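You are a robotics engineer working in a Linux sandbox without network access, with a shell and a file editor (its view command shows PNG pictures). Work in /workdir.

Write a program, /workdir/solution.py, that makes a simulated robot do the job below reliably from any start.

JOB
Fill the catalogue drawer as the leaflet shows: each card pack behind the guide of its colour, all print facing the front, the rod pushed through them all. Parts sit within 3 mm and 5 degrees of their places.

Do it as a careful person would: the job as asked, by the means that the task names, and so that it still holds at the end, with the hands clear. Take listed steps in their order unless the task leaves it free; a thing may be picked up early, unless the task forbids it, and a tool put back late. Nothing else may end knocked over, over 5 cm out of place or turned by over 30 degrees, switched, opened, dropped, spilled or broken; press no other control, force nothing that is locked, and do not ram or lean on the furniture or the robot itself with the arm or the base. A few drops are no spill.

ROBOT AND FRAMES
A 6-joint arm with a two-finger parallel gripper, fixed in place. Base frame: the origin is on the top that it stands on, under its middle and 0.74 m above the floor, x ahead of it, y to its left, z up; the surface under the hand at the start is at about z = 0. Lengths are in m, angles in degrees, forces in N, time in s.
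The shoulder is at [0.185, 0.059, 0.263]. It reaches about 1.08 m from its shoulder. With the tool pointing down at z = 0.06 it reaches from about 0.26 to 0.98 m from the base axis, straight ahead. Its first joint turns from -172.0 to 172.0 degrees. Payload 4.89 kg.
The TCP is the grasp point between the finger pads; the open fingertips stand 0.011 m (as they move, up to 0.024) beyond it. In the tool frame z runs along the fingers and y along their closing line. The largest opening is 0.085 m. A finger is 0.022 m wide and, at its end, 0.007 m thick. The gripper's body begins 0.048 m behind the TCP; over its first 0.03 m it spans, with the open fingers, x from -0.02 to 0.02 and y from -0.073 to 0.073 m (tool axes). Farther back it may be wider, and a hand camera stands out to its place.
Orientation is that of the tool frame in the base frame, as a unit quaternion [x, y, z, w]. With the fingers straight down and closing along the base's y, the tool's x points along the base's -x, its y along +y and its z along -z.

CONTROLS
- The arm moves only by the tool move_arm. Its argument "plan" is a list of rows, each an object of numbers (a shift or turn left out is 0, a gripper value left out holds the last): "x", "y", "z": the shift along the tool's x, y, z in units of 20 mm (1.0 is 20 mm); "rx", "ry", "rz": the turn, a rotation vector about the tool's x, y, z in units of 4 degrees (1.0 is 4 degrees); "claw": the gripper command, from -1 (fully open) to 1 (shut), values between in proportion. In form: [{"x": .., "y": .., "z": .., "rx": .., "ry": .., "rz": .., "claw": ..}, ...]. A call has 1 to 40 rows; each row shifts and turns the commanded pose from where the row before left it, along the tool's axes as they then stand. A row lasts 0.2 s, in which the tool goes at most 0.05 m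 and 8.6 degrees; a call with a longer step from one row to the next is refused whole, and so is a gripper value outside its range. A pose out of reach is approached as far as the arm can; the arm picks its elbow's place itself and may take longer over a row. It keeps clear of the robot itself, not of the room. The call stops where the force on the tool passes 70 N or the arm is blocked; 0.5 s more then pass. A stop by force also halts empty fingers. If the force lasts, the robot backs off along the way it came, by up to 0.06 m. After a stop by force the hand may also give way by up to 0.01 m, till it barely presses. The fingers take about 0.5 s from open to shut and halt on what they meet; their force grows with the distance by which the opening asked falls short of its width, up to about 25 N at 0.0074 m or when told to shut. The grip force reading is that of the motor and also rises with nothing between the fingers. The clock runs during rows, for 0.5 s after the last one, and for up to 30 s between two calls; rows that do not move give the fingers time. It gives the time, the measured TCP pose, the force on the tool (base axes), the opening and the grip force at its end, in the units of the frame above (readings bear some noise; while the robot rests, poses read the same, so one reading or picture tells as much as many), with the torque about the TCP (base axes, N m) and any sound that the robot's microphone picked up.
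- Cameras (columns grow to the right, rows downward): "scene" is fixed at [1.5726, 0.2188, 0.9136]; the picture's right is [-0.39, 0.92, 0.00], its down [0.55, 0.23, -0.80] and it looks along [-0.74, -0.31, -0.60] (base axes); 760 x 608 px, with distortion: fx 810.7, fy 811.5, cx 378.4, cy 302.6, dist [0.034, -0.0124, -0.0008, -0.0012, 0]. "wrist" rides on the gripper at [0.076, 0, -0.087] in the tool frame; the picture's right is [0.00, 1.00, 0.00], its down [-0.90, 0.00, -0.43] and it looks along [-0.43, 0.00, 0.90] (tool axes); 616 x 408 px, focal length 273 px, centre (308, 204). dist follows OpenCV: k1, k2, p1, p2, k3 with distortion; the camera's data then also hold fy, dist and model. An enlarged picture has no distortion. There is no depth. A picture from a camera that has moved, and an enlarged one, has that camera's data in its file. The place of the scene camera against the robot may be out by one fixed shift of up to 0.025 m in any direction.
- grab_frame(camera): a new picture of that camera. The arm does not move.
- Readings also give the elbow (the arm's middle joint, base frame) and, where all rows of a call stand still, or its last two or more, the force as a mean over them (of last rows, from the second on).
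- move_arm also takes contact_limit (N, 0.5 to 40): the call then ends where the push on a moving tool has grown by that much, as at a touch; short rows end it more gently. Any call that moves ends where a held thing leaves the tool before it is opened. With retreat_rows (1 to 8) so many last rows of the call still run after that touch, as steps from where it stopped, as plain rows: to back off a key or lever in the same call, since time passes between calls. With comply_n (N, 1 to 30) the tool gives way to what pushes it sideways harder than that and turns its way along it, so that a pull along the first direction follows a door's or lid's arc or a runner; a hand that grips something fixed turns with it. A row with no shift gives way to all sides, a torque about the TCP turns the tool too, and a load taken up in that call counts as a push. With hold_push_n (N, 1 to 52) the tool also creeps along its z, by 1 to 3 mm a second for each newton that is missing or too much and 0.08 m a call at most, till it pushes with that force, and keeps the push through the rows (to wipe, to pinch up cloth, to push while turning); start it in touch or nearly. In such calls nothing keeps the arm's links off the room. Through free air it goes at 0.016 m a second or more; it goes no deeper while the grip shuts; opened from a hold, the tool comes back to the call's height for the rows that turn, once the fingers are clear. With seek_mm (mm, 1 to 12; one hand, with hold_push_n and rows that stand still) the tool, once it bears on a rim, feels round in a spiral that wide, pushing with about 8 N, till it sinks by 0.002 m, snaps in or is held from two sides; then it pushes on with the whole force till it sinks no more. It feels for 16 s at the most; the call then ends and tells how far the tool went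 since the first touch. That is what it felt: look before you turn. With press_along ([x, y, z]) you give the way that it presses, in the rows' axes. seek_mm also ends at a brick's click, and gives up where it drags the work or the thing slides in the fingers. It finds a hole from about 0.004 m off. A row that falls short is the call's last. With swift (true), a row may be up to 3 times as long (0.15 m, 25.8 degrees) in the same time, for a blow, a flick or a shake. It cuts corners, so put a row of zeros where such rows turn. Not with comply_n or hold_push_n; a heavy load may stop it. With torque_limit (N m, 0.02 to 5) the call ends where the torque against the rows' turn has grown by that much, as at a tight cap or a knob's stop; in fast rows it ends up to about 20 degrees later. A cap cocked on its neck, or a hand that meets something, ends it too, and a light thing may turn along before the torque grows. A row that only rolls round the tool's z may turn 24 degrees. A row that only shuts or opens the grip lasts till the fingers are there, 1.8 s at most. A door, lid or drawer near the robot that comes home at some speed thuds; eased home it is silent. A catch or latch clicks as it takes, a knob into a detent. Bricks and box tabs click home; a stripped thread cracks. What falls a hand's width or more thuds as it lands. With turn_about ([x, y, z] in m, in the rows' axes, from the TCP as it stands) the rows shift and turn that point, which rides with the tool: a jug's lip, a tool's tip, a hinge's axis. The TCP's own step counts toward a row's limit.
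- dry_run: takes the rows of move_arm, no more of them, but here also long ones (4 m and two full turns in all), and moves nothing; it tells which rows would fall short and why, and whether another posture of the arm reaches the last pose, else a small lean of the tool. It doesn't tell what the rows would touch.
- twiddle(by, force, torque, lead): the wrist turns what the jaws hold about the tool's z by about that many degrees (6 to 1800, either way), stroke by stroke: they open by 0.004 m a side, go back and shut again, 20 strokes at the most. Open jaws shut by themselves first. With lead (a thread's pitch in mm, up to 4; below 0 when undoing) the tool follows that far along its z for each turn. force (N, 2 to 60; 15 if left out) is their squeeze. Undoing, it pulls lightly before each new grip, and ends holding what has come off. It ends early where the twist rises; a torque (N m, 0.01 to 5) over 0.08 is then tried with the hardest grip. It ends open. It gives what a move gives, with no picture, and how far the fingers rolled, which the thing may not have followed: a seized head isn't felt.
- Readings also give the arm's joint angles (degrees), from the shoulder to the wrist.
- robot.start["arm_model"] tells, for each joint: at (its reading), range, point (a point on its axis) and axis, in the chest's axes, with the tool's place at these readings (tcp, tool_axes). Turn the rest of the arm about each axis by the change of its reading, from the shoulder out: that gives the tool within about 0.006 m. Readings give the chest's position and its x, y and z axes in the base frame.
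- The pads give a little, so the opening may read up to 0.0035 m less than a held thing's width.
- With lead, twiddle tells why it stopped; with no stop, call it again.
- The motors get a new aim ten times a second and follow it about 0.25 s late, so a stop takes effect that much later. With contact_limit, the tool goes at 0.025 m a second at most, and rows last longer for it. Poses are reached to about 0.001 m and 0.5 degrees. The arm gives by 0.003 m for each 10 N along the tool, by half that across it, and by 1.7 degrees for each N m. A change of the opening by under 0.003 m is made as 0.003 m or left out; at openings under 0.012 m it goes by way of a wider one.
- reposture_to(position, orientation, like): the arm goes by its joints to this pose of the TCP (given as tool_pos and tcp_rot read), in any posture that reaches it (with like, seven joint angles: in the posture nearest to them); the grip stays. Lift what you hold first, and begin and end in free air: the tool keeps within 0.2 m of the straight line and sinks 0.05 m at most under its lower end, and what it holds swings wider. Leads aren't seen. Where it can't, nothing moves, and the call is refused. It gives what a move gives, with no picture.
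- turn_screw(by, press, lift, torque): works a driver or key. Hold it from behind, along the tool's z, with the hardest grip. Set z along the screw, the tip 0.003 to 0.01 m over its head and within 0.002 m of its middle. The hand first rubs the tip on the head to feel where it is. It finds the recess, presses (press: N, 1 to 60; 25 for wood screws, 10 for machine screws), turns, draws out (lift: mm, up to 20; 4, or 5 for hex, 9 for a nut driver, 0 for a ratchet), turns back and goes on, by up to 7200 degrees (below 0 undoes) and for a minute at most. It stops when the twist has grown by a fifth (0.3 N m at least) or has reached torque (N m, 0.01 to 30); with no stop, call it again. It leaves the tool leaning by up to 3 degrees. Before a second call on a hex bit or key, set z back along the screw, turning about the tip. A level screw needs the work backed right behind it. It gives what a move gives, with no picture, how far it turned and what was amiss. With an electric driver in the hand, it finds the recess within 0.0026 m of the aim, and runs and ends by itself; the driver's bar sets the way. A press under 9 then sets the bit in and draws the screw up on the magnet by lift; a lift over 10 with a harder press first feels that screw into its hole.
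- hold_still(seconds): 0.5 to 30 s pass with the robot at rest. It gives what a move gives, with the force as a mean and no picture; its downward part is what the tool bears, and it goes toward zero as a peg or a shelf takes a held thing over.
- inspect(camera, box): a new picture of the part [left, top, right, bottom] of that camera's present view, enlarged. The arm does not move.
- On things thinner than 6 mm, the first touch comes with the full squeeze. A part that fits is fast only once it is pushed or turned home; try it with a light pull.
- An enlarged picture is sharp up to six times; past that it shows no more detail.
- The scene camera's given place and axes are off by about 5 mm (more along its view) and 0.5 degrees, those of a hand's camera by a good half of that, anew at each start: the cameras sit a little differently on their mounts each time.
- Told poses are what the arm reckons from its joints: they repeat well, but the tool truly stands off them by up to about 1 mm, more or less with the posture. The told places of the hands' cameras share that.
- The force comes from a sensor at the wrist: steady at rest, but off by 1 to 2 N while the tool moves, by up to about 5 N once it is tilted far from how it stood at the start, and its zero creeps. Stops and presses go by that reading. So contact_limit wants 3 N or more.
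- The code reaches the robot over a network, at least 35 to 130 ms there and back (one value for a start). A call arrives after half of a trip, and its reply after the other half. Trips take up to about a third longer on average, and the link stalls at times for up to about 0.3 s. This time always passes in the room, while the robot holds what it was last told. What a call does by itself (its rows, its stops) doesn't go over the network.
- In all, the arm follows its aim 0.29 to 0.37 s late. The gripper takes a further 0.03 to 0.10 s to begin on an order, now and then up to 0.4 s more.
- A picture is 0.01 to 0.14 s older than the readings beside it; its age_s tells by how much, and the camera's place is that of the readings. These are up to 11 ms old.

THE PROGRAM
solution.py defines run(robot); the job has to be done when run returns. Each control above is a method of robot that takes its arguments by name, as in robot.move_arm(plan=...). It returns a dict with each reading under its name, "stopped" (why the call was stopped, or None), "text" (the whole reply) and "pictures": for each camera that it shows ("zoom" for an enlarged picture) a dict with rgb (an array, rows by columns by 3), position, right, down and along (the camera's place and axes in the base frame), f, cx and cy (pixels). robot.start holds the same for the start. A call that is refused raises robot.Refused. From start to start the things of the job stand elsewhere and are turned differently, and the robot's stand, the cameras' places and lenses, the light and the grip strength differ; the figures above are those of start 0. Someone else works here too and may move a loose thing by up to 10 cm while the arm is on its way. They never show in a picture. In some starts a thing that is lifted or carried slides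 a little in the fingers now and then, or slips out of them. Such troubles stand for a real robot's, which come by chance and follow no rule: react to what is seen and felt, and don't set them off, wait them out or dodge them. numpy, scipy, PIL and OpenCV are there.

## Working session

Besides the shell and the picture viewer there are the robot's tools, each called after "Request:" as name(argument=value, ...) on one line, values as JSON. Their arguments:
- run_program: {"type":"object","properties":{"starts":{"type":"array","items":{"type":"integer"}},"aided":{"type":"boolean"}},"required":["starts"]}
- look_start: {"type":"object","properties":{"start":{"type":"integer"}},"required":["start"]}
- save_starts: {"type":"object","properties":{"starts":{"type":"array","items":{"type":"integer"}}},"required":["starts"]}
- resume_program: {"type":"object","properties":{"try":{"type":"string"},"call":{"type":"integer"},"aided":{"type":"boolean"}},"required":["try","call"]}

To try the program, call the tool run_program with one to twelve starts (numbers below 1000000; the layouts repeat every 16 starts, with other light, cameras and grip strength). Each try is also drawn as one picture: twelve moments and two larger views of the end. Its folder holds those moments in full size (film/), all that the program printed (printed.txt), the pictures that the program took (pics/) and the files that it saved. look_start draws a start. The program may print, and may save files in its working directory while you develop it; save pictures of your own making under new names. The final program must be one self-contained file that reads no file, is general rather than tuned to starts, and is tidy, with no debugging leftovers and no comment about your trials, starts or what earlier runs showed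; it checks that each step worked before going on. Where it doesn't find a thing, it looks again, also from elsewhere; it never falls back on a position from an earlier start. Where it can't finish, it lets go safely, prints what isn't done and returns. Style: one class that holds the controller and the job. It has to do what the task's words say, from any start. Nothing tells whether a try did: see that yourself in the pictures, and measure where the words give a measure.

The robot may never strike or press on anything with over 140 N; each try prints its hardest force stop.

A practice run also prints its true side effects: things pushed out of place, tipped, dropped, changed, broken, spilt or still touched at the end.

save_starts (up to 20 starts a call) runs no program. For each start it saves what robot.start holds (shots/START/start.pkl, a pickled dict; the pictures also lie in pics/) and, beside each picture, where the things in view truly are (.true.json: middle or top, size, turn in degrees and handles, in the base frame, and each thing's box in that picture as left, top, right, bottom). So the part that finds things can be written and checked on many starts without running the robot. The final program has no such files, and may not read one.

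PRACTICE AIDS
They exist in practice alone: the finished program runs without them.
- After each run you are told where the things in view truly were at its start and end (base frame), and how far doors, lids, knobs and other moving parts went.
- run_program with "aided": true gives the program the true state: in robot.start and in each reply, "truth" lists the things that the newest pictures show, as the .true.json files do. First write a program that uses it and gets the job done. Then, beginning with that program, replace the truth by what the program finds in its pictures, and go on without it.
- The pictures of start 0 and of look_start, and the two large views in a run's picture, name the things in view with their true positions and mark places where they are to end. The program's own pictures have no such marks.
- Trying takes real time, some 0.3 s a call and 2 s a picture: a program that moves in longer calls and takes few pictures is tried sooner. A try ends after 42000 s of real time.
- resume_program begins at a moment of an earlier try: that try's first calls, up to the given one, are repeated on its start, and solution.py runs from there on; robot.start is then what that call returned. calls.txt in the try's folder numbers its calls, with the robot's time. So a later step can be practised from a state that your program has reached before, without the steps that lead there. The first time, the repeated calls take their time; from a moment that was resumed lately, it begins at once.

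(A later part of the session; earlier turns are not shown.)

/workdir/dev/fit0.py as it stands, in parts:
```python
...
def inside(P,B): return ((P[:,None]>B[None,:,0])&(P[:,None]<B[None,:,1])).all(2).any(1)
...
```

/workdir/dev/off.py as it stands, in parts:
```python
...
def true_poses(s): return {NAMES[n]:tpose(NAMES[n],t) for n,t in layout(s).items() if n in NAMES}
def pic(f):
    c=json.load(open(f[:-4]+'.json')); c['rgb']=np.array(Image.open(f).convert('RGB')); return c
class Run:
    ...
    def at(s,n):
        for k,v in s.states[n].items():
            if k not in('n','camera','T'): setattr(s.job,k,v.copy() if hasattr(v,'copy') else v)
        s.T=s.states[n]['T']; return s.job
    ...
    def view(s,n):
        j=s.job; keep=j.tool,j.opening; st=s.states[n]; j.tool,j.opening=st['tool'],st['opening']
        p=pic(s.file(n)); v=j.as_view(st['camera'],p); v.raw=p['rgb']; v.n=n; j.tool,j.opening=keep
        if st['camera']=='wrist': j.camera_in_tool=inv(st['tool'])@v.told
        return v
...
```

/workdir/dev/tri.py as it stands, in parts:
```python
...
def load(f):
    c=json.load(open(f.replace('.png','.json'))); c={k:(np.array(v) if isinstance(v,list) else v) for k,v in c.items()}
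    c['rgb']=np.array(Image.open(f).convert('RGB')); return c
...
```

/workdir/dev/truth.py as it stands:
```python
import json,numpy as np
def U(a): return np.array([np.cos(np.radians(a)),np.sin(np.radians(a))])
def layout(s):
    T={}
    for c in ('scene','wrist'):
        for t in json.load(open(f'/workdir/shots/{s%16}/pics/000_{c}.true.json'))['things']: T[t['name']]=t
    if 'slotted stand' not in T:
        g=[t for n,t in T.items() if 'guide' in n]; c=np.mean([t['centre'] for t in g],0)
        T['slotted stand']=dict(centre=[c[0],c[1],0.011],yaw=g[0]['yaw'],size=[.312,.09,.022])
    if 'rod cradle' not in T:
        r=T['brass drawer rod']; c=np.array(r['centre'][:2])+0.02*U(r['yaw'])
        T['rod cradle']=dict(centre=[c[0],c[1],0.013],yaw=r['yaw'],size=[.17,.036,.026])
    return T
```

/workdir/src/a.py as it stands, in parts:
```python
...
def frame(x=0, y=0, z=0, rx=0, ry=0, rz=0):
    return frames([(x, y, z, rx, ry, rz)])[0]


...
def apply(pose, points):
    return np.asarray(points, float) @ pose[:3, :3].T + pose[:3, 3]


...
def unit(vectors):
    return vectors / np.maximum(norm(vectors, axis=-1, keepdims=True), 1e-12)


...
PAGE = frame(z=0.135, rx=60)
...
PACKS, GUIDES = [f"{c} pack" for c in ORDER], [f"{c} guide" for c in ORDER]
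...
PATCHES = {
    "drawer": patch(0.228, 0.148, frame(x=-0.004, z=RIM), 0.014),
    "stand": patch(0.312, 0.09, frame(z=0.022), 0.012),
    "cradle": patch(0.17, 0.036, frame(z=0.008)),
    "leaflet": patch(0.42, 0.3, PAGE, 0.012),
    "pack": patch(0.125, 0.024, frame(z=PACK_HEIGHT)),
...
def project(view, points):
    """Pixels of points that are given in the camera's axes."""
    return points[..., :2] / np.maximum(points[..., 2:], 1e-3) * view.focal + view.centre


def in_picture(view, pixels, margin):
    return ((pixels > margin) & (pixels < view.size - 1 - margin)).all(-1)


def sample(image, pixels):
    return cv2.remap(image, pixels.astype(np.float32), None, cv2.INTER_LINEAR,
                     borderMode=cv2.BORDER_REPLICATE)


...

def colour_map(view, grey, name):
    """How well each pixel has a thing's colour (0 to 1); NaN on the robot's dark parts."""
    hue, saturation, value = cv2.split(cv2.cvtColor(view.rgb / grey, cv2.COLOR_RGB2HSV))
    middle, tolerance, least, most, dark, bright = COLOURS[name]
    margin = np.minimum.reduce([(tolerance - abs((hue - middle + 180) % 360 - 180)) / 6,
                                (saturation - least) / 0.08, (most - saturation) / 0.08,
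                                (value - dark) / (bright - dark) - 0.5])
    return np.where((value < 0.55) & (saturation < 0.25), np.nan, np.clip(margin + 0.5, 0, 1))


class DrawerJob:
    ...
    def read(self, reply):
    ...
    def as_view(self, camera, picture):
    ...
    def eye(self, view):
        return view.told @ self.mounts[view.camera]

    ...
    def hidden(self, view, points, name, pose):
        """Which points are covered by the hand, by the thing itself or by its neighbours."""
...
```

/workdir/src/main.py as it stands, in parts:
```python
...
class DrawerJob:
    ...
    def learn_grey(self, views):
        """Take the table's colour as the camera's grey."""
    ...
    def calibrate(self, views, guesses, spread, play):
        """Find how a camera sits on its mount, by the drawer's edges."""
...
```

```bash
cd /workdir && python3 - <<'E'
a=open('src/a.py').read()
a=a.replace('''    hue, saturation, value = cv2.split(cv2.cvtColor(view.rgb / grey, cv2.COLOR_RGB2HSV))
''','''    hue, saturation, value = cv2.split(cv2.cvtColor(balanced(view.rgb, grey), cv2.COLOR_RGB2HSV))
''')
a=a.replace('''def colour_map(''','''def balanced(rgb, grey):
    """The picture in units of the grey, with overexposed white kept white."""
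    glare = np.clip((rgb - 215) / 38, 0, 1) ** 2
    return rgb / grey + glare * (max(255 / grey.min(), 2) - 255 / grey)


def colour_map(''')
open('src/a.py','w').write(a)
E
cat > /tmp/t7.py <<'E'
import sys,time; sys.path.insert(0,'/workdir/dev')
from off import *
r=Run('014_start25'); j=r.at(20); R={}
def add(k,v,pts,g):
    p=project(v,apply(inv(j.eye(v)),pts))
    if in_picture(v,p,0).all(): R.setdefault(k,[]).append(cv2.cvtColor(np.median(balanced(sample(v.rgb,p[None]),g),1)[None],cv2.COLOR_RGB2HSV)[0,0])
def shot(s):
    p=pic(f'/workdir/shots/{s}/pics/000_scene.png'); p['rgb']=pickle.load(open(f'/workdir/shots/{s}/start.pkl','rb'))['pictures']['scene']['rgb']
    K=np.array([[p['f'],0,p['cx']],[0,p.get('fy',p['f']),p['cy']],[0,0,1]]); p['rgb']=cv2.undistort(p['rgb'],K,np.array(p['dist']))
    v=j.as_view('scene',p); v.raw=p['rgb']; v.tool=frame(z=5); j.mounts['scene']=np.eye(4); sc=v.told
    j.middle=sc[:2,3]+sc[:2,2]*(0.05-sc[2,3])/sc[2,2]; j.learn_grey([v]); T=true_poses(s); j.leaflet=T.pop('leaflet',None); j.poses=dict(T)
    try: j.calibrate([v],[T['drawer']],np.zeros(6),0.016)
    except RuntimeError as e: print(s,e)
    return v,T
if __name__=='__main__':
    D=[]
    for s in [*range(16),*range(100,140)]:
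        v,T=shot(s); g=j.grey['scene']; D.append((s,j.mounts['scene']))
        for n in PACKS:
            add(n+' top',v,apply(T[n],PATCHES['pack'].inside[4:17:3]),g)
            sd=np.sign(apply(inv(T[n]),v.told[:3,3])[1]); pts=apply(T[n],[(x,sd*.0121,.07) for x in np.linspace(-.035,.035,7)])
            if abs(unit(apply(inv(T[n]),v.told[:3,3]))[1])>.25 and not j.hidden(v,pts,n,T[n]).any(): add(n+' side',v,pts,g)
        if j.leaflet is not None:
            add('leaflet',v,apply(j.leaflet@PAGE,[(x,.13,0) for x in np.linspace(.12,.19,7)]),g); add('wall',v,apply(j.leaflet@PAGE,[(x,.18,0) for x in np.linspace(-.1,.19,7)]),g)
        R.setdefault('grey',[]).append(g)
    for k in sorted(R):
        a=np.array(R[k]); 
        if 'pink' in k: a[:,0]=(a[:,0]-180)%360+180
        print(k,len(a),*[np.percentile(a[:,i],[0,5,50,95,100]).round(2 if i else 0) for i in range(3)])
E
python3 /tmp/t7.py | sed 's/  */ /g'
```

```text
blue pack side 51 [211. 212. 215. 217. 218.] [0.3 0.33 0.38 0.42 0.44] [0.82 0.96 1.26 1.71 2.1 ]
blue pack top 56 [210. 212. 214. 216. 216.] [0.31 0.31 0.35 0.38 0.41] [1.59 1.64 1.82 1.95 2.05]
green pack side 53 [116. 119. 130. 139. 149.] [0.24 0.25 0.27 0.3 0.32] [0.97 1.02 1.18 1.36 1.41]
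green pack top 56 [116. 119. 128. 137. 142.] [0.24 0.24 0.26 0.28 0.3 ] [1.43 1.46 1.57 1.68 1.72]
grey 56 [ 88. 92. 112. 134. 144.] [ 85.52 88.93 106.44 126.83 135.23] [ 75.1 86.77 100.7 124.1 128.58]
leaflet 30 [ 15. 22. 65. 239. 260.] [0. 0.01 0.03 0.08 0.14] [1.63 1.65 1.89 2.11 2.2 ]
orange pack side 40 [26. 27. 29. 32. 36.] [0.44 0.49 0.54 0.58 0.59] [1.12 1.18 1.47 1.73 1.85]
orange pack top 56 [24. 27. 30. 33. 33.] [0.48 0.5 0.53 0.56 0.59] [1.73 1.78 1.95 2.09 2.27]
pink pack side 38 [321. 331. 342. 352. 353.] [0.17 0.21 0.24 0.28 0.33] [1.11 1.16 1.56 1.99 2.28]
pink pack top 56 [333. 338. 345. 353. 354.] [0.08 0.21 0.24 0.3 0.33] [0.63 1.81 2.01 2.24 2.28]
wall 29 [35. 38. 45. 58. 95.] [0.04 0.06 0.11 0.16 0.2 ] [1.29 1.37 1.49 1.7 1.73]
white pack side 34 [ 4. 25. 121. 217. 249.] [0. 0.01 0.03 0.1 0.13] [1.23 1.29 1.64 2.05 2.18]
white pack top 56 [ 2. 20. 80. 227. 354.] [0. 0.01 0.03 0.1 0.14] [1.87 1.9 2.03 2.24 2.33]
yellow pack side 53 [50. 52. 55. 59. 61.] [0.4 0.43 0.48 0.52 0.53] [1.02 1.11 1.51 1.84 2.11]
yellow pack top 56 [41. 49. 53. 57. 58.] [0.41 0.43 0.46 0.5 0.53] [1.69 1.71 1.87 2.02 2.03]
```

```bash
cd /workdir && wc -l src/*.py dev/*.py && cat src/a.py
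```

```text
   653 src/a.py
   199 src/b.py
   154 src/c.py
   178 src/d.py
  1184 src/main.py
    51 dev/base0.py
   107 dev/debug.py
    94 dev/fit0.py
    12 dev/mont.py
    52 dev/off.py
     4 dev/res.py
    15 dev/tri.py
    13 dev/truth.py
     5 dev/x1.py
    10 dev/x2.py
    17 dev/x3.py
    14 dev/x4.py
    16 dev/x5.py
     6 dev/x6.py
    14 dev/x7.py
  2798 total
"""Fill the catalogue drawer as its leaflet shows and push the rod through.

Things are found by their colour and outline, then measured by fitting the edges of a model to
enlarged pictures. Poses are 4x4 matrices in the base frame; lengths are in m, angles in degrees.
A thing's frame has x along its length and z up. Print faces -y; the drawer's front and the
rod's knob are at +x.
"""
import itertools
from types import SimpleNamespace

import cv2
import numpy as np
from numpy.linalg import inv, norm
from scipy.ndimage import distance_transform_edt
from scipy.optimize import linear_sum_assignment
from scipy.spatial.transform import Rotation

# ---------------------------------------------------------------------------------- geometry


def frames(steps):
    """Poses from rows of (x, y, z, rx, ry, rz): a shift and a rotation vector."""
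    steps = np.asarray(steps, float)
    poses = np.tile(np.eye(4), (len(steps), 1, 1))
    poses[:, :3, :3] = Rotation.from_rotvec(np.radians(steps[:, 3:])).as_matrix()
    poses[:, :3, 3] = steps[:, :3]
    return poses


def frame(x=0, y=0, z=0, rx=0, ry=0, rz=0):
    return frames([(x, y, z, rx, ry, rz)])[0]


def between(first, second):
    """The (x, y, z, rx, ry, rz) that leads from one pose to another, in the first one's axes."""
    step = inv(first) @ second
    return np.r_[step[:3, 3], np.degrees(Rotation.from_matrix(step[:3, :3]).as_rotvec())]


def apply(pose, points):
    return np.asarray(points, float) @ pose[:3, :3].T + pose[:3, 3]


def apply_all(poses, points):
    return np.asarray(points, float) @ poses[:, :3, :3].transpose(0, 2, 1) + poses[:, None, :3, 3]


def raised(pose, height):
    return frame(z=height) @ pose


def heading(pose):
    return np.degrees(np.arctan2(pose[1, 0], pose[0, 0]))


def level(pose):
    """The pose of a thing that stands on the table, without the errors in height and tilt."""
    return frame(*pose[:2, 3], rz=heading(pose))


def unit(vectors):
    return vectors / np.maximum(norm(vectors, axis=-1, keepdims=True), 1e-12)


def boxes_mm(*extents):
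    """Boxes as (lower corner, upper corner), from (x0, x1, y0, y1, z0, z1) in mm."""
    return np.sort(np.array(extents, float).reshape(-1, 3, 2)).transpose(0, 2, 1) / 1000


def corners(box):
    return np.array(list(itertools.product(*box.T)))


def box_distance(points, boxes):
    """Signed distance from each point to the nearest box."""
    out = np.maximum(boxes[:, 0] - points[..., None, :], points[..., None, :] - boxes[:, 1])
    return (norm(np.maximum(out, 0), axis=-1) + np.minimum(out.max(-1), 0)).min(-1)


def behind(points, eye, boxes):
    """Which points the boxes hide from the eye."""
    ray = (eye - points)[:, None]
    ray = np.where(abs(ray) < 1e-9, 1e-9, ray)
    first = (boxes[:, 0] + 2e-5 - points[:, None]) / ray
    second = (boxes[:, 1] - 2e-5 - points[:, None]) / ray
    enter, leave = np.minimum(first, second).max(2), np.maximum(first, second).min(2)
    return ((leave > enter) & (leave > 1e-4) & (enter < 1)).any(1)


# ------------------------------------------------------------------------------------ shapes


def solid(boxes, spacing):
    """A union of boxes, with short pieces of its creases as (x, y, z, radius) at both ends."""
    starts, axes = [], []
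    for (low, high), axis, i, j in itertools.product(boxes, range(3), (0, 1), (0, 1)):
        count = max(1, round((high - low)[axis] / spacing))
        for share in (np.arange(count) + 0.5) / count:
            starts.append(low + (high - low) * np.roll([share, i, j], axis))
            axes.append(axis)
    starts, axes, eye = np.array(starts), np.array(axes), np.eye(3)
    filled = sum(box_distance(starts + 5e-5 * (i * eye[axes - 1] + j * eye[axes - 2]), boxes) < 0
                 for i in (-1, 1) for j in (-1, 1))
    crease = filled % 2 == 1
    starts = np.c_[starts, np.zeros(len(starts))][crease]
    return SimpleNamespace(boxes=boxes, starts=starts, ends=starts + 1e-3 * np.eye(4)[axes[crease]],
                           bounds=np.array([boxes[:, 0].min(0), boxes[:, 1].max(0)]))


def turned(boxes, *sections):
    """A shape that is round about x, from sections (x0, radius0, x1, radius1, pieces) in mm."""
    starts, ends = [], []
    for (x0, r0, x1, r1, count), side in itertools.product(sections, (-1, 1)):
        first, last = np.array([[x0, 0, 0, side * r0], [x1, 0, 0, side * r1]]) / 1000
        for share in (np.arange(count) + 0.5) / count:
            starts.append(first + share * (last - first))
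            ends.append(starts[-1] + 1e-3 * unit(last - first))
    return SimpleNamespace(boxes=boxes, starts=np.array(starts), ends=np.array(ends),
                           bounds=np.array([boxes[:, 0].min(0), boxes[:, 1].max(0)]))


def patch(length, width, place, gap=0.009):
    """Points on a flat rectangle and on a ring round it, to be matched with a colour."""
    along = np.linspace(-1, 1, 7) * max(0.45 * length, length / 2 - gap)
    across = np.linspace(-1, 1, 3 + int(width / 0.1)) * max(0.35 * width, width / 2 - gap)
    ring = [(x, side * (width / 2 + gap), 0) for x in along for side in (-1, 1)]
    ring += [(side * (length / 2 + gap), y, 0) for y in across for side in (-1, 1)]
    return SimpleNamespace(inside=apply(place, [(x, y, 0) for x in along for y in across]),
                           ring=apply(place, ring), middle=place[:3, 3],
                           cell=np.clip(width / 5, 0.004, 0.025))


# The leaflet's steps fill the drawer from its back to its front in this order.
ORDER = ("orange", "white", "blue", "yellow", "pink", "green")
TAB = dict(orange=0.0425, white=0.0, blue=-0.0425, yellow=0.0425, pink=0.0, green=-0.0425)
PITCH = 0.033
GROOVES = -0.0765 + PITCH * np.arange(6)
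FLOOR, RIM, FRONT_TOP, FRONT_FACE, HOLE_HEIGHT = 0.0065, 0.0523, 0.088, 0.1102, 0.019
PACK_HEIGHT, BOARD_HEIGHT, TAB_HEIGHT = 0.075, 0.076, 0.096
ROD_TIP, ROD_COLLAR, ROD_END = -0.126, 0.101, 0.126
ROD_HOME = ROD_COLLAR - ROD_TIP
ROD_IN_CRADLE = frame(x=-0.02, z=0.0225)
SLOTS = [frame(x, y, 0.005) for x in (-0.08, 0.08) for y in (-0.03, 0, 0.03)]
PIVOT = frame(x=-0.05)
PAGE = frame(z=0.135, rx=60)

SEATS = {"rod": frame(x=FRONT_FACE - ROD_COLLAR, z=HOLE_HEIGHT)}
SEATS.update({f"{c} pack": frame(x - PITCH / 2, 0, FLOOR, rz=90) for c, x in zip(ORDER, GROOVES)})
SEATS.update({f"{c} guide": frame(x, 0, FLOOR, rz=90) for c, x in zip(ORDER, GROOVES)})


def drawer_boxes():
    breaks = np.r_[-108, (1000 * GROOVES[:, None] + [-2.1, 2.1]).ravel(), 94.4].reshape(-1, 2)
    ribs = [(x0, x1, 64 * side, 68 * side, 6, 52.3) for x0, x1 in breaks for side in (-1, 1)]
    return boxes_mm((-118, -108, -73, 73, 0, 52.3), (94.4, 110.2, -77, 77, 0, 88),
                    (-108, 94.4, -68, 68, 0, 6), (-108, 94.4, 68, 73, 0, 52.3),
                    (-108, 94.4, -73, -68, 0, 52.3), *ribs)


SHAPES = {
    "drawer": solid(drawer_boxes(), 0.005),
    "stand": solid(boxes_mm((-156, 156, -45, 45, 0, 22)), 0.005),
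    "cradle": solid(boxes_mm((-85, 85, -18, 18, 0, 8),
                             *[(64 * i, 76 * i, 3 * j, 12 * j, 8, 26)
                               for i in (-1, 1) for j in (-1, 1)]), 0.004),
    "rod": turned(boxes_mm((-118, 101, -1.7, 1.7, -1.7, 1.7), (110, 126, -6, 6, -6, 6)),
                  (-126, 0.4, -118.5, 2.5, 6), (-118, 2.5, 99, 2.5, 55), (102, 5, 106, 5, 2),
                  (107, 5.5, 110, 8.5, 3), (111, 8.7, 123, 8.7, 5)),
}
SHAPES.update({f"{c} pack": solid(boxes_mm((-62.5, 62.5, -12, 12, 0, 75)), 0.003) for c in ORDER})
SHAPES.update({f"{c} guide": solid(boxes_mm((-67, 67, -1.5, 1.5, 0, 76),
                                            (1e3 * x - 21, 1e3 * x + 21, -1.5, 1.5, 76, 96)), 0.003)
               for c, x in TAB.items()})
LEAFLET_BOXES = boxes_mm((-210, 210, -152, 152, -100, 0))
PACKS, GUIDES = [f"{c} pack" for c in ORDER], [f"{c} guide" for c in ORDER]
PARTS = [name for step in zip(PACKS, GUIDES) for name in step]
THICKNESS = {"rod": 0.005, **dict.fromkeys(PACKS, 0.024), **dict.fromkeys(GUIDES, 0.003)}
CARRY_HEIGHT = 0.12
ABOUT = frame(rz=180)

# How far a pose may be off, as (x, y, z, rx, ry, rz) in the thing's own axes.
ON_TABLE = np.array([0.005, 0.005, 0.0003, 0.1, 0.1, 3])
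IN_SLOT = np.array([0.002, 0.0015, 0.0005, 1, 0.3, 0.7])
IN_FINGERS = np.array([0.003, 0.0005, 0.003, 0.5, 3, 0.5])
IN_SEAT = np.array([0.001, 0.0015, 0.002, 1, 1, 1])
GOOD_MATCH = 0.6
FAINT = 0.13

PATCHES = {
    "drawer": patch(0.228, 0.148, frame(x=-0.004, z=RIM), 0.014),
    "stand": patch(0.312, 0.09, frame(z=0.022), 0.012),
    "cradle": patch(0.17, 0.036, frame(z=0.008)),
    "leaflet": patch(0.42, 0.3, PAGE, 0.012),
    "pack": patch(0.125, 0.024, frame(z=PACK_HEIGHT)),
}

# Colours, with the table taken as grey of brightness 1: hue, hue tolerance, least and most
# saturation, and the brightnesses that are too dark and bright enough.
COLOURS = {
    "orange pack": (27, 12, 0.35, 1.1, 1.3, 1.6), "orange guide": (17, 8, 0.62, 1.1, 0.35, 0.45),
    "white pack": (0, 360, -1, 0.14, 1.15, 1.9), "white guide": (0, 360, -1, 0.16, 1.1, 1.4),
    "blue pack": (216, 20, 0.19, 1.1, 0.8, 1), "blue guide": (220, 20, 0.45, 1.1, 0.35, 0.45),
    "yellow pack": (53, 11, 0.3, 1.1, 1, 1.2), "yellow guide": (47, 9, 0.6, 1.1, 0.45, 0.55),
    "pink pack": (342, 22, 0.14, 1.1, 1.1, 1.4), "pink guide": (340, 18, 0.42, 1.1, 0.45, 0.55),
    "green pack": (128, 35, 0.15, 1.1, 0.8, 1), "green guide": (138, 30, 0.33, 1.1, 0.25, 0.35),
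    "drawer": (0, 360, 0.2, 1.1, 0.18, 0.22), "stand": (0, 360, 0.25, 1.1, 0.18, 0.22),
    "cradle": (36, 16, 0.25, 1.1, 0.45, 0.55), "leaflet": (0, 360, -1, 0.14, 1, 1.8),
}

# ------------------------------------------------------------------------------------- robot

FINGERTIP = 0.0238
SURVEY_HEIGHT = 0.33
DOWN = frame(rx=180)
SHOULDER = np.array([0.06, 0, 0.263])
UPPER_ARM, FOREARM, WRIST_SIDE, WRIST_AHEAD, WRIST_TO_TCP = 0.425, 0.392, 0.1333, 0.0997, 0.242
ROBOT_BOXES = boxes_mm((-150, 155, -215, 150, 55, 100), (-130, 140, -110, 110, 0, 200),
                       (-120, -60, -198, -138, 100, 900))
# Spheres (x, y, z, radius) round the gripper's body, its camera and the last link.
HAND_SPHERES = np.array([(0, 0, -80, 35), (0, 42, -62, 22), (0, -42, -62, 22), (-35, 0, -72, 26),
                         (78, 0, -98, 24), (0, 0, -125, 45), (0, 0, -180, 45),
                         (0, 0, -242, 52)]) / 1000


def hand_boxes(opening):
    """What the gripper hides from a camera, in the tool frame."""
    half = 500 * opening
    tip = np.interp(half, [12, 30, 42.5], [24, 19, 11])
    fingers = [box for side in (-1, 1) for box in (
        (-12.5, 12.5, side * (half + 0.1), side * (half + 16), tip - 50, tip + 1),
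        (-21, 21, side * min(half - 2, 22), side * (half + 50), -75, tip - 40))]
    return boxes_mm((-40, 30, -42, 42, -300, -68), (-55, -20, -25, 25, -110, -48), *fingers)


def pinch(x, z, tilt=0, turn=0):
    """The tool's pose, in a thing's frame, with the fingertips on both its faces at (x, z)."""
    return frame(x, 0, z, ry=tilt) @ frame(rz=turn) @ DOWN @ frame(z=-FINGERTIP)


def posture(poses):
    """First joint, elbow bend, last joint and spheres round the wrist, for tool poses."""
    along, across = poses[:, :3, 2], poses[:, :3, 0]
    wrist = poses[:, :3, 3] - WRIST_TO_TCP * along - SHOULDER
    radius = np.maximum(norm(wrist[:, :2], axis=1), WRIST_SIDE)
    first = np.arctan2(wrist[:, 1], wrist[:, 0]) - np.arcsin(WRIST_SIDE / radius)
    side = np.c_[-np.sin(first), np.cos(first), 0 * first]
    back = unit(np.cross(side, along))
    forearm_end = wrist + WRIST_AHEAD * back - WRIST_SIDE * side
    cosine = ((forearm_end ** 2).sum(1) - UPPER_ARM ** 2 - FOREARM ** 2) / (2 * UPPER_ARM * FOREARM)
    last = np.arctan2((np.cross(back, across) * along).sum(1), (back * across).sum(1))
    spheres = SHOULDER + np.stack([forearm_end + d * side for d in (-0.01, 0.06, WRIST_SIDE)], 1)
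    return SimpleNamespace(first=np.degrees(first), last=np.degrees(last), spheres=spheres,
                           elbow=np.degrees(np.arccos(np.clip(cosine, -1, 1))))


def overreach(poses):
    """By how many degrees in all the poses pass the limits of the elbow and the last joint."""
    joints = posture(np.array(poses))
    return np.maximum([17 - joints.elbow, joints.elbow - 157.5, abs(joints.last) - 171], 0).sum()


def reachable(*poses):
    return overreach(poses) == 0


def sweep(start, goal, pace=0.045):
    """Poses along a straight line, turning the way that keeps the last joint in its range."""
    joints = posture(np.array([start, goal]))
    spin = np.diff(joints.first - joints.last)[0]
    rest = between(frame(rz=spin) @ start, goal)[3:]
    shift = goal[:3, 3] - start[:3, 3]
    turn_pace = min(8.0, 400 * pace)
    count = int(np.ceil(max(norm(shift) / pace, (abs(spin) + norm(rest)) / turn_pace, 0.5)))
    share = np.arange(1, count + 1)[:, None] / count
    poses = frames(share * [0, 0, 0, 0, 0, spin]) @ start @ frames(share * np.r_[0, 0, 0, rest])
    poses[:, :3, 3] = start[:3, 3] + share * shift
    return poses


# ---------------------------------------------------------------------------------- pictures


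def project(view, points):
    """Pixels of points that are given in the camera's axes."""
    return points[..., :2] / np.maximum(points[..., 2:], 1e-3) * view.focal + view.centre


def in_picture(view, pixels, margin):
    return ((pixels > margin) & (pixels < view.size - 1 - margin)).all(-1)


def sample(image, pixels):
    return cv2.remap(image, pixels.astype(np.float32), None, cv2.INTER_LINEAR,
                     borderMode=cv2.BORDER_REPLICATE)


def scan_edges(view, to_camera, starts, ends, span):
    """Look for edges on a line across each piece of a model's edge, span to either side.

    Gives the steps along that line in pixels, the clarity (0 to 1) and exact place of the edge at
    each step, and how many pixels the piece moves with each number of its pose and the camera's.
    """
    local = apply(to_camera, starts)
    pixels = project(view, local)
    tangents = unit(project(view, apply(to_camera, ends)) - pixels)
    normals = tangents @ [[0, 1], [-1, 0]]
    scale = view.focal / np.maximum(local[:, 2], 0.02)
    count = np.ceil(2 * max(span * scale.mean(), 2)) + 2
    steps = 0.5 * np.arange(-count, count + 1)
    line = pixels[:, None] + steps[:, None] * normals[:, None]
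    profile = sum(sample(view.image, line + d * tangents[:, None]) for d in (-1.5, 0, 1.5)) / 3
    contrast = norm(profile[:, 2:] - profile[:, :-2], axis=2)
    before, peak, after = contrast[:, :-2], contrast[:, 1:-1], contrast[:, 2:]
    fine = np.clip(0.25 * (before - after) / np.minimum(before - 2 * peak + after, -1e-6), -1, 1)
< truncated lines 337-407 >
...-------------- motion

    def read(self, reply):
        self.tool = np.eye(4)
        self.tool[:3, :3] = Rotation.from_quat(reply["tcp_rot"]).as_matrix()
        self.tool[:3, 3] = reply["tool_pos"]
        self.opening = reply["gripper_width"]
        self.force = np.array(reply["wrist_force"])
        if self.held:
            self.poses[self.held] = self.tool @ self.in_hand
            if self.opening < 0.4 * THICKNESS[self.held]:
                name, self.held = self.held, None
                self.lose(name, "slipped out of the fingers")

    def lose(self, name, how="isn't where it was"):
        """Forget where a thing is, so that it is searched for, and break off the step."""
        self.poses.pop(name, None)
        raise RuntimeError(f"the {name} {how}")

    def follow(self, path, **options):
        """Run through the poses; tell whether the arm got to the end without a stop."""
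        for begin in range(0, len(path), 39):
            poses = np.array([self.aim, *path[begin:begin + 39]])
            rows = [between(a, b) / [0.02, 0.02, 0.02, 4, 4, 4] for a, b in zip(poses, poses[1:])]
            plan = [dict(zip(("x", "y", "z", "rx", "ry", "rz"), map(float, row))) for row in rows]
            reply = self.robot.move_arm(plan=plan + [{"x": 0.0}], **options)
            self.read(reply)
            self.aim = poses[-1]
            miss = between(self.aim, self.tool)
            if reply["stopped"] or norm(miss[:3]) > 0.008 or norm(miss[3:]) > 3:
                line = np.concatenate([sweep(a, b, 0.0005) for a, b in zip(poses, poses[1:])])
                off = norm((line - self.tool)[:, :3, 3], axis=1) + norm(line - self.tool, axis=(1, 2)) / 20
                self.aim = line[off.argmin()] if off.min() < 0.0025 else self.tool
                return False
            # The commanded pose isn't told: let its estimate drift toward the readings.
            if norm(self.force) < 5:
                self.aim = self.aim @ frame(*0.1 * miss)
        return True

    def move(self, goal, pace=0.045, **options):
        return self.follow(sweep(self.aim, goal, pace), **options)

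    def feel(self, legs, limit=4):
        """Go through (pose, pace) legs, ending at a touch; tell whether nothing was touched."""
        starts = [self.aim] + [pose for pose, _ in legs]
        path = np.concatenate([sweep(a, b, pace) for a, (b, pace) in zip(starts, legs)])
        return self.follow(path, contact_limit=limit)

    def grip(self, opening):
        self.read(self.robot.move_arm(plan=[{"claw": float(np.clip(1 - opening / 0.0425, -1, 1))}]))

    def obstacles(self, ignore=()):
        found = [(np.eye(4), ROBOT_BOXES)]
        if self.leaflet is not None:
            found.append((self.leaflet @ PAGE, LEAFLET_BOXES))
        return found + [(pose, SHAPES[name].boxes[:5]) for name, pose in self.poses.items()
                        if name != self.held and name not in ignore]

    def room(self, points, ignore=()):
        """Distance from each point to the nearest known thing."""
        return np.min([box_distance(apply(inv(pose), points), boxes)
                       for pose, boxes in self.obstacles(ignore)], axis=0)

    def clearance(self, poses, ignore=(), opening=None, bare=False):
        """For each tool pose, the room left round the wrist, the hand and what it holds."""
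        half = (self.opening if opening is None else opening) / 2
        fingers = [(x, side * (half + r), z, r) for side in (-1, 1) for x in (-0.007, 0.007)
                   for z, r in ((0.0202, 0.0036), (0.009, 0.007), (-0.008, 0.007), (-0.028, 0.013))]
        spheres = np.r_[HAND_SPHERES, fingers]
        if self.held and not bare:
            outline = SHAPES[self.held].starts
            outline = outline[::len(outline) // 40]
            spheres = np.r_[spheres, np.c_[apply(self.in_hand, outline[:, :3]), abs(outline[:, 3])]]
        centres = np.concatenate([apply_all(poses, spheres[:, :3]), posture(poses).spheres], axis=1)
        return (self.room(centres, ignore) - np.r_[spheres[:, 3], 0.05, 0.05, 0.05]).min(1)

    def route(self, goal):
        """A short path to the goal that keeps clear of what is known."""
        def through(detours):
            stops = [self.aim] + [frame(*shift) @ line[int(share * (len(line) - 1))]
                                  for share, shift in zip((0.15, 0.5, 0.85), detours)] + [goal]
            return list(zip(stops, stops[1:]))

        def rate(legs):
            poses = np.concatenate([sweep(a, b, 0.015) for a, b in legs])
            gaps, excess = self.clearance(poses), overreach(poses[len(poses) // 10:])
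            length = norm(np.diff(poses[:, :3, 3], axis=0), axis=1).sum()
            cost = length + excess + 0.3 * (np.maximum(1 - gaps / 0.02, 0) ** 3).sum()
            return (cost + 1, -1) if excess else (cost, gaps.min())

        line = sweep(self.aim, goal, 0.01)
        best, detours = [(self.aim, goal)], np.zeros((3, 3))
        cost, gap = rate(best)
        wanted = min(0.018, self.clearance(np.array([self.aim, goal])).min() - 0.002)
        for trial in range(400):
            if gap >= wanted and trial % 80 == 0:
                break
            shake = self.random.normal(size=(3, 3)) + self.random.normal(size=3)
            other = detours + shake * self.random.choice([0.008, 0.02, 0.05])
            other[:, 2] = abs(other[:, 2])
            rating = rate(through(other))
            if rating[0] < cost:
                (cost, gap), best, detours = rating, through(other), other
        if gap < min(wanted, 0.001):
            raise RuntimeError("there is no clear way for the arm")
        return np.concatenate([sweep(a, b, 0.035 if self.held else 0.045) for a, b in best])

    def travel(self, goal):
        if not self.follow(self.route(goal)):
            raise RuntimeError("the arm was stopped on its way")

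    def rise(self, height, pace=0.02):
        """Go straight up till the TCP is at that height, drawing in where the reach ends."""
        goal = raised(self.aim, max(height - self.aim[2, 3], 0))
        return self.move(self.within_reach(goal), pace)

    @staticmethod
    def within_reach(pose):
        """The pose, shifted toward or away from the robot as far as the elbow needs."""
        outward = unit((pose[:3, 3] - SHOULDER) * [1, 1, 0])
        for _ in range(100):
            elbow = posture(pose[None]).elbow[0]
            if 18 < elbow < 157:
                break
            pose = frame(*0.004 * outward * np.sign(elbow - 90)) @ pose
        return pose

    # --------------------------------------------------------------------------- perception

    def as_view(self, camera, picture):
        told = np.eye(4)
        axes = np.array([picture["right"], picture["down"], picture["along"]]).T
        told[:3, :3] = Rotation.from_matrix(axes).as_matrix()
        told[:3, 3] = picture["position"]
        rgb = cv2.GaussianBlur(np.asarray(picture["rgb"], np.float32), (0, 0), 0.7)
        return SimpleNamespace(camera=camera, told=told, focal=picture["f"], rgb=rgb,
                               centre=np.array([picture["cx"], picture["cy"]]) - 0.5,
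                               size=np.array(rgb.shape[1::-1]), image=16 * np.sqrt(rgb + 10),
                               tool=self.tool, hand=hand_boxes(self.opening))

    def eye(self, view):
        return view.told @ self.mounts[view.camera]

    def wide_view(self):
        return self.as_view("wrist", self.robot.grab_frame(camera="wrist")["pictures"]["wrist"])

    def close_view(self, camera, points, margin=0.015):
        """An enlarged picture that takes in the points."""
        lens = self.lenses[camera]
        told = lens.told if camera == "scene" else self.tool @ self.camera_in_tool
        local = apply(inv(told @ self.mounts[camera]), points)
        pixels = np.clip(project(lens, local), 0, lens.size)
        extent = np.ptp(pixels, axis=0) + 2 * margin * lens.focal / abs(local[:, 2].mean())
        half = lens.size / 2 * np.clip((extent / lens.size).max(), 1 / 6, 0.98)
        middle = np.clip((pixels.min(0) + pixels.max(0)) / 2, half, lens.size - half)
        box = [int(round(v)) for v in (*middle - half, *middle + half)]
        return self.as_view(camera, self.robot.inspect(camera=camera, box=box)["pictures"]["zoom"])

    def outline(self, name):
        return apply(self.poses[name], corners(SHAPES[name].bounds))

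    def hidden(self, view, points, name, pose):
        """Which points are covered by the hand, by the thing itself or by its neighbours."""
        eye = self.eye(view)[:3, 3]
        covers = [(view.tool, view.hand), (pose, SHAPES[name].boxes), (np.eye(4), ROBOT_BOXES)]
        covers += [(other, SHAPES[key].boxes) for key, other in self.poses.items()
                   if key != name and norm(other[:2, 3] - pose[:2, 3]) < 0.35]
        return np.any([behind(apply(inv(at), points), apply(inv(at), eye), boxes)
                       for at, boxes in covers], axis=0)

    def visible_edges(self, view, name, pose):
        """Both ends of the pieces of a thing's edges that the view shows, in the thing's frame."""
        shape, to_camera = SHAPES[name], inv(self.eye(view)) @ pose
        aside = unit(np.cross([1, 0, 0], inv(to_camera)[:3, 3]))
        starts, ends = (p[:, :3] + p[:, 3:] * aside for p in (shape.starts, shape.ends))
        local = apply(to_camera, starts)
        slant = norm(np.cross(unit(local), unit(apply(to_camera, ends) - local)), axis=1)
        shown = in_picture(view, project(view, local), 4) & (slant > 0.35)
        if name in GUIDES:
            # On a thin board, inner edges are easily taken for its outline: leave them out.
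            shown &= box_distance(apply(inv(to_camera), 1.002 * local), shape.boxes) > 0
        shown[shown] = ~self.hidden(view, apply(pose, starts[shown]), name, pose)
        return starts[shown], ends[shown]

    def scan(self, views, edges, pose, span):
        return [scan_edges(view, inv(self.eye(view)) @ pose, starts, ends, span)
                for view, (starts, ends) in zip(views, edges) if len(starts)]

    def hunt(self, scans, free, total):
        """Of many random changes, in units of free, the one that brings most edges near edges."""
        changes = self.random.normal(size=(3000, 12)) * np.linspace(0, 2, 3000)[:, None] ** 0.5
        gaps = [distance_transform_edt(scan.clarity < 0.6, sampling=(1e4, 0.5)) for scan in scans]
        typical = np.mean([norm(scan.slopes * free, axis=1).mean() / scan.scale for scan in scans])
        for tolerance in np.geomspace(0.0008 + 0.25 * typical, 0.0005, 7):
            score = -0.003 * ((total + changes) ** 2).sum(1)
            for scan, gap, share in zip(scans, gaps, importance(scans, free)):
                merit = np.exp(-0.5 * (gap / scan.scale / tolerance) ** 2)
                merit -= 0.5 * merit.mean(1, keepdims=True)
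                step = np.rint(2 * (changes @ (scan.slopes * free).T - scan.steps[0])).astype(int)
                score += merit[scan.pieces, np.clip(step, 0, len(scan.steps) - 1)] @ share
            best = changes[np.argsort(-score)[:50]]
            leaps = np.where(self.random.random((1500, 12)) < 0.1, 2, 0.7 * tolerance / typical)
            changes = np.repeat(best, 30, axis=0) + self.random.normal(size=(1500, 12)) * leaps
        return best[0]

    def measure(self, views, name, guess, spread, play=np.zeros(6), hunts=3):
        """Fit a thing's edges to the views; give its pose and the share of its edges that show.

        spread tells how far each of the pose's six numbers may be off. With play, which tells
        the same of the camera on its mount, that is fitted too.
        """
        free, total = np.r_[spread, play], np.zeros(12)
        free[3] *= name != "rod"
        camera, pose, match = views[0].camera, guess, 0.0
        for span in [None] * hunts + [0.0015] + [0.001] * 4:
            if span != 0.001:
                edges = [self.visible_edges(view, name, pose) for view in views]
            scans = self.scan(views, edges, pose, span or 0.01 + 3.5 * free[[0, 1, 2, 6]].max())
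            if not scans:
                return guess, 0.0
            if span is None:
                step = self.hunt(scans, free, total)
            else:
                step, match = settle(scans, free, total)
            total += step
            pose = pose @ frame(*(free * step)[:6])
            self.mounts[camera] = self.mounts[camera] @ frame(*(free * step)[6:])
        return pose, match

    def colour_maps(self, views, name):
        return [colour_map(view, self.grey[view.camera], name) for view in views]

    def colours_at(self, views, maps, points):
        """The colour maps' values at the points: one layer for each view, NaN where unseen."""
        layers = []
        for view, values in zip(views, maps):
            pixels = project(view, apply(inv(self.eye(view)), points))
            column, row = np.moveaxis(np.clip(pixels + 0.5, 0, view.size - 1).astype(int), -1, 0)
            layers.append(np.where(in_picture(view, pixels, 0), values[row, column], np.nan))
        return np.array(layers)

    def coloured(self, views, maps, points):
        layers = self.colours_at(views, maps, points)
        return np.nansum(layers, axis=0) / (np.isfinite(layers).sum(0) + 0.05)

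    def search(self, views, name, face, middle, extent, keep_out=()):
        """Where on the table a face of the thing's colour is, with other colours round it."""
        def rate(places):
            poses = frames(places) @ frame(*-face.middle[:2])
            ring = np.fmin.reduce(self.colours_at(views, maps, apply_all(poses, face.ring)))
            inside = self.coloured(views, maps, apply_all(poses, face.inside))
            outward = (poses[:, :2, 1] * unit(places[:, :2] - self.middle)).sum(1)
            turned_away = (name == "leaflet") & (outward < 0.7)
            return inside.mean(1) - np.nan_to_num(ring, nan=0.5).mean(1) - turned_away

        maps = self.colour_maps(views, name)
        axes = [np.arange(c - e, c + e, face.cell) for c, e in zip(middle, extent)]
        cells = np.array(list(itertools.product(*axes, face.middle[2:])))
        merit = self.coloured(views, maps, cells)
        for pose, boxes in keep_out:
            merit[box_distance(apply(inv(pose), cells), boxes) < 0.005] = 0
        cells = cells[np.argsort(-merit)[:np.clip((merit > 0.45).sum(), 1, 1500)]]
        places = np.array([(x, y, 0, 0, 0, yaw) for x, y, _ in cells for yaw in range(0, 360, 10)])
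        scores = np.concatenate([rate(part) for part in np.array_split(places, 12)])
        for size in (1, 0.6, 0.3):
            places = np.repeat(places[np.argsort(-scores)[:20]], 40, axis=0)
            places += self.random.normal(size=places.shape) * size * [face.cell, face.cell, 0, 0, 0, 5]
            scores = rate(places)
        return frame(*places[scores.argmax()]) @ frame(*-face.middle[:2]), scores.max()
```

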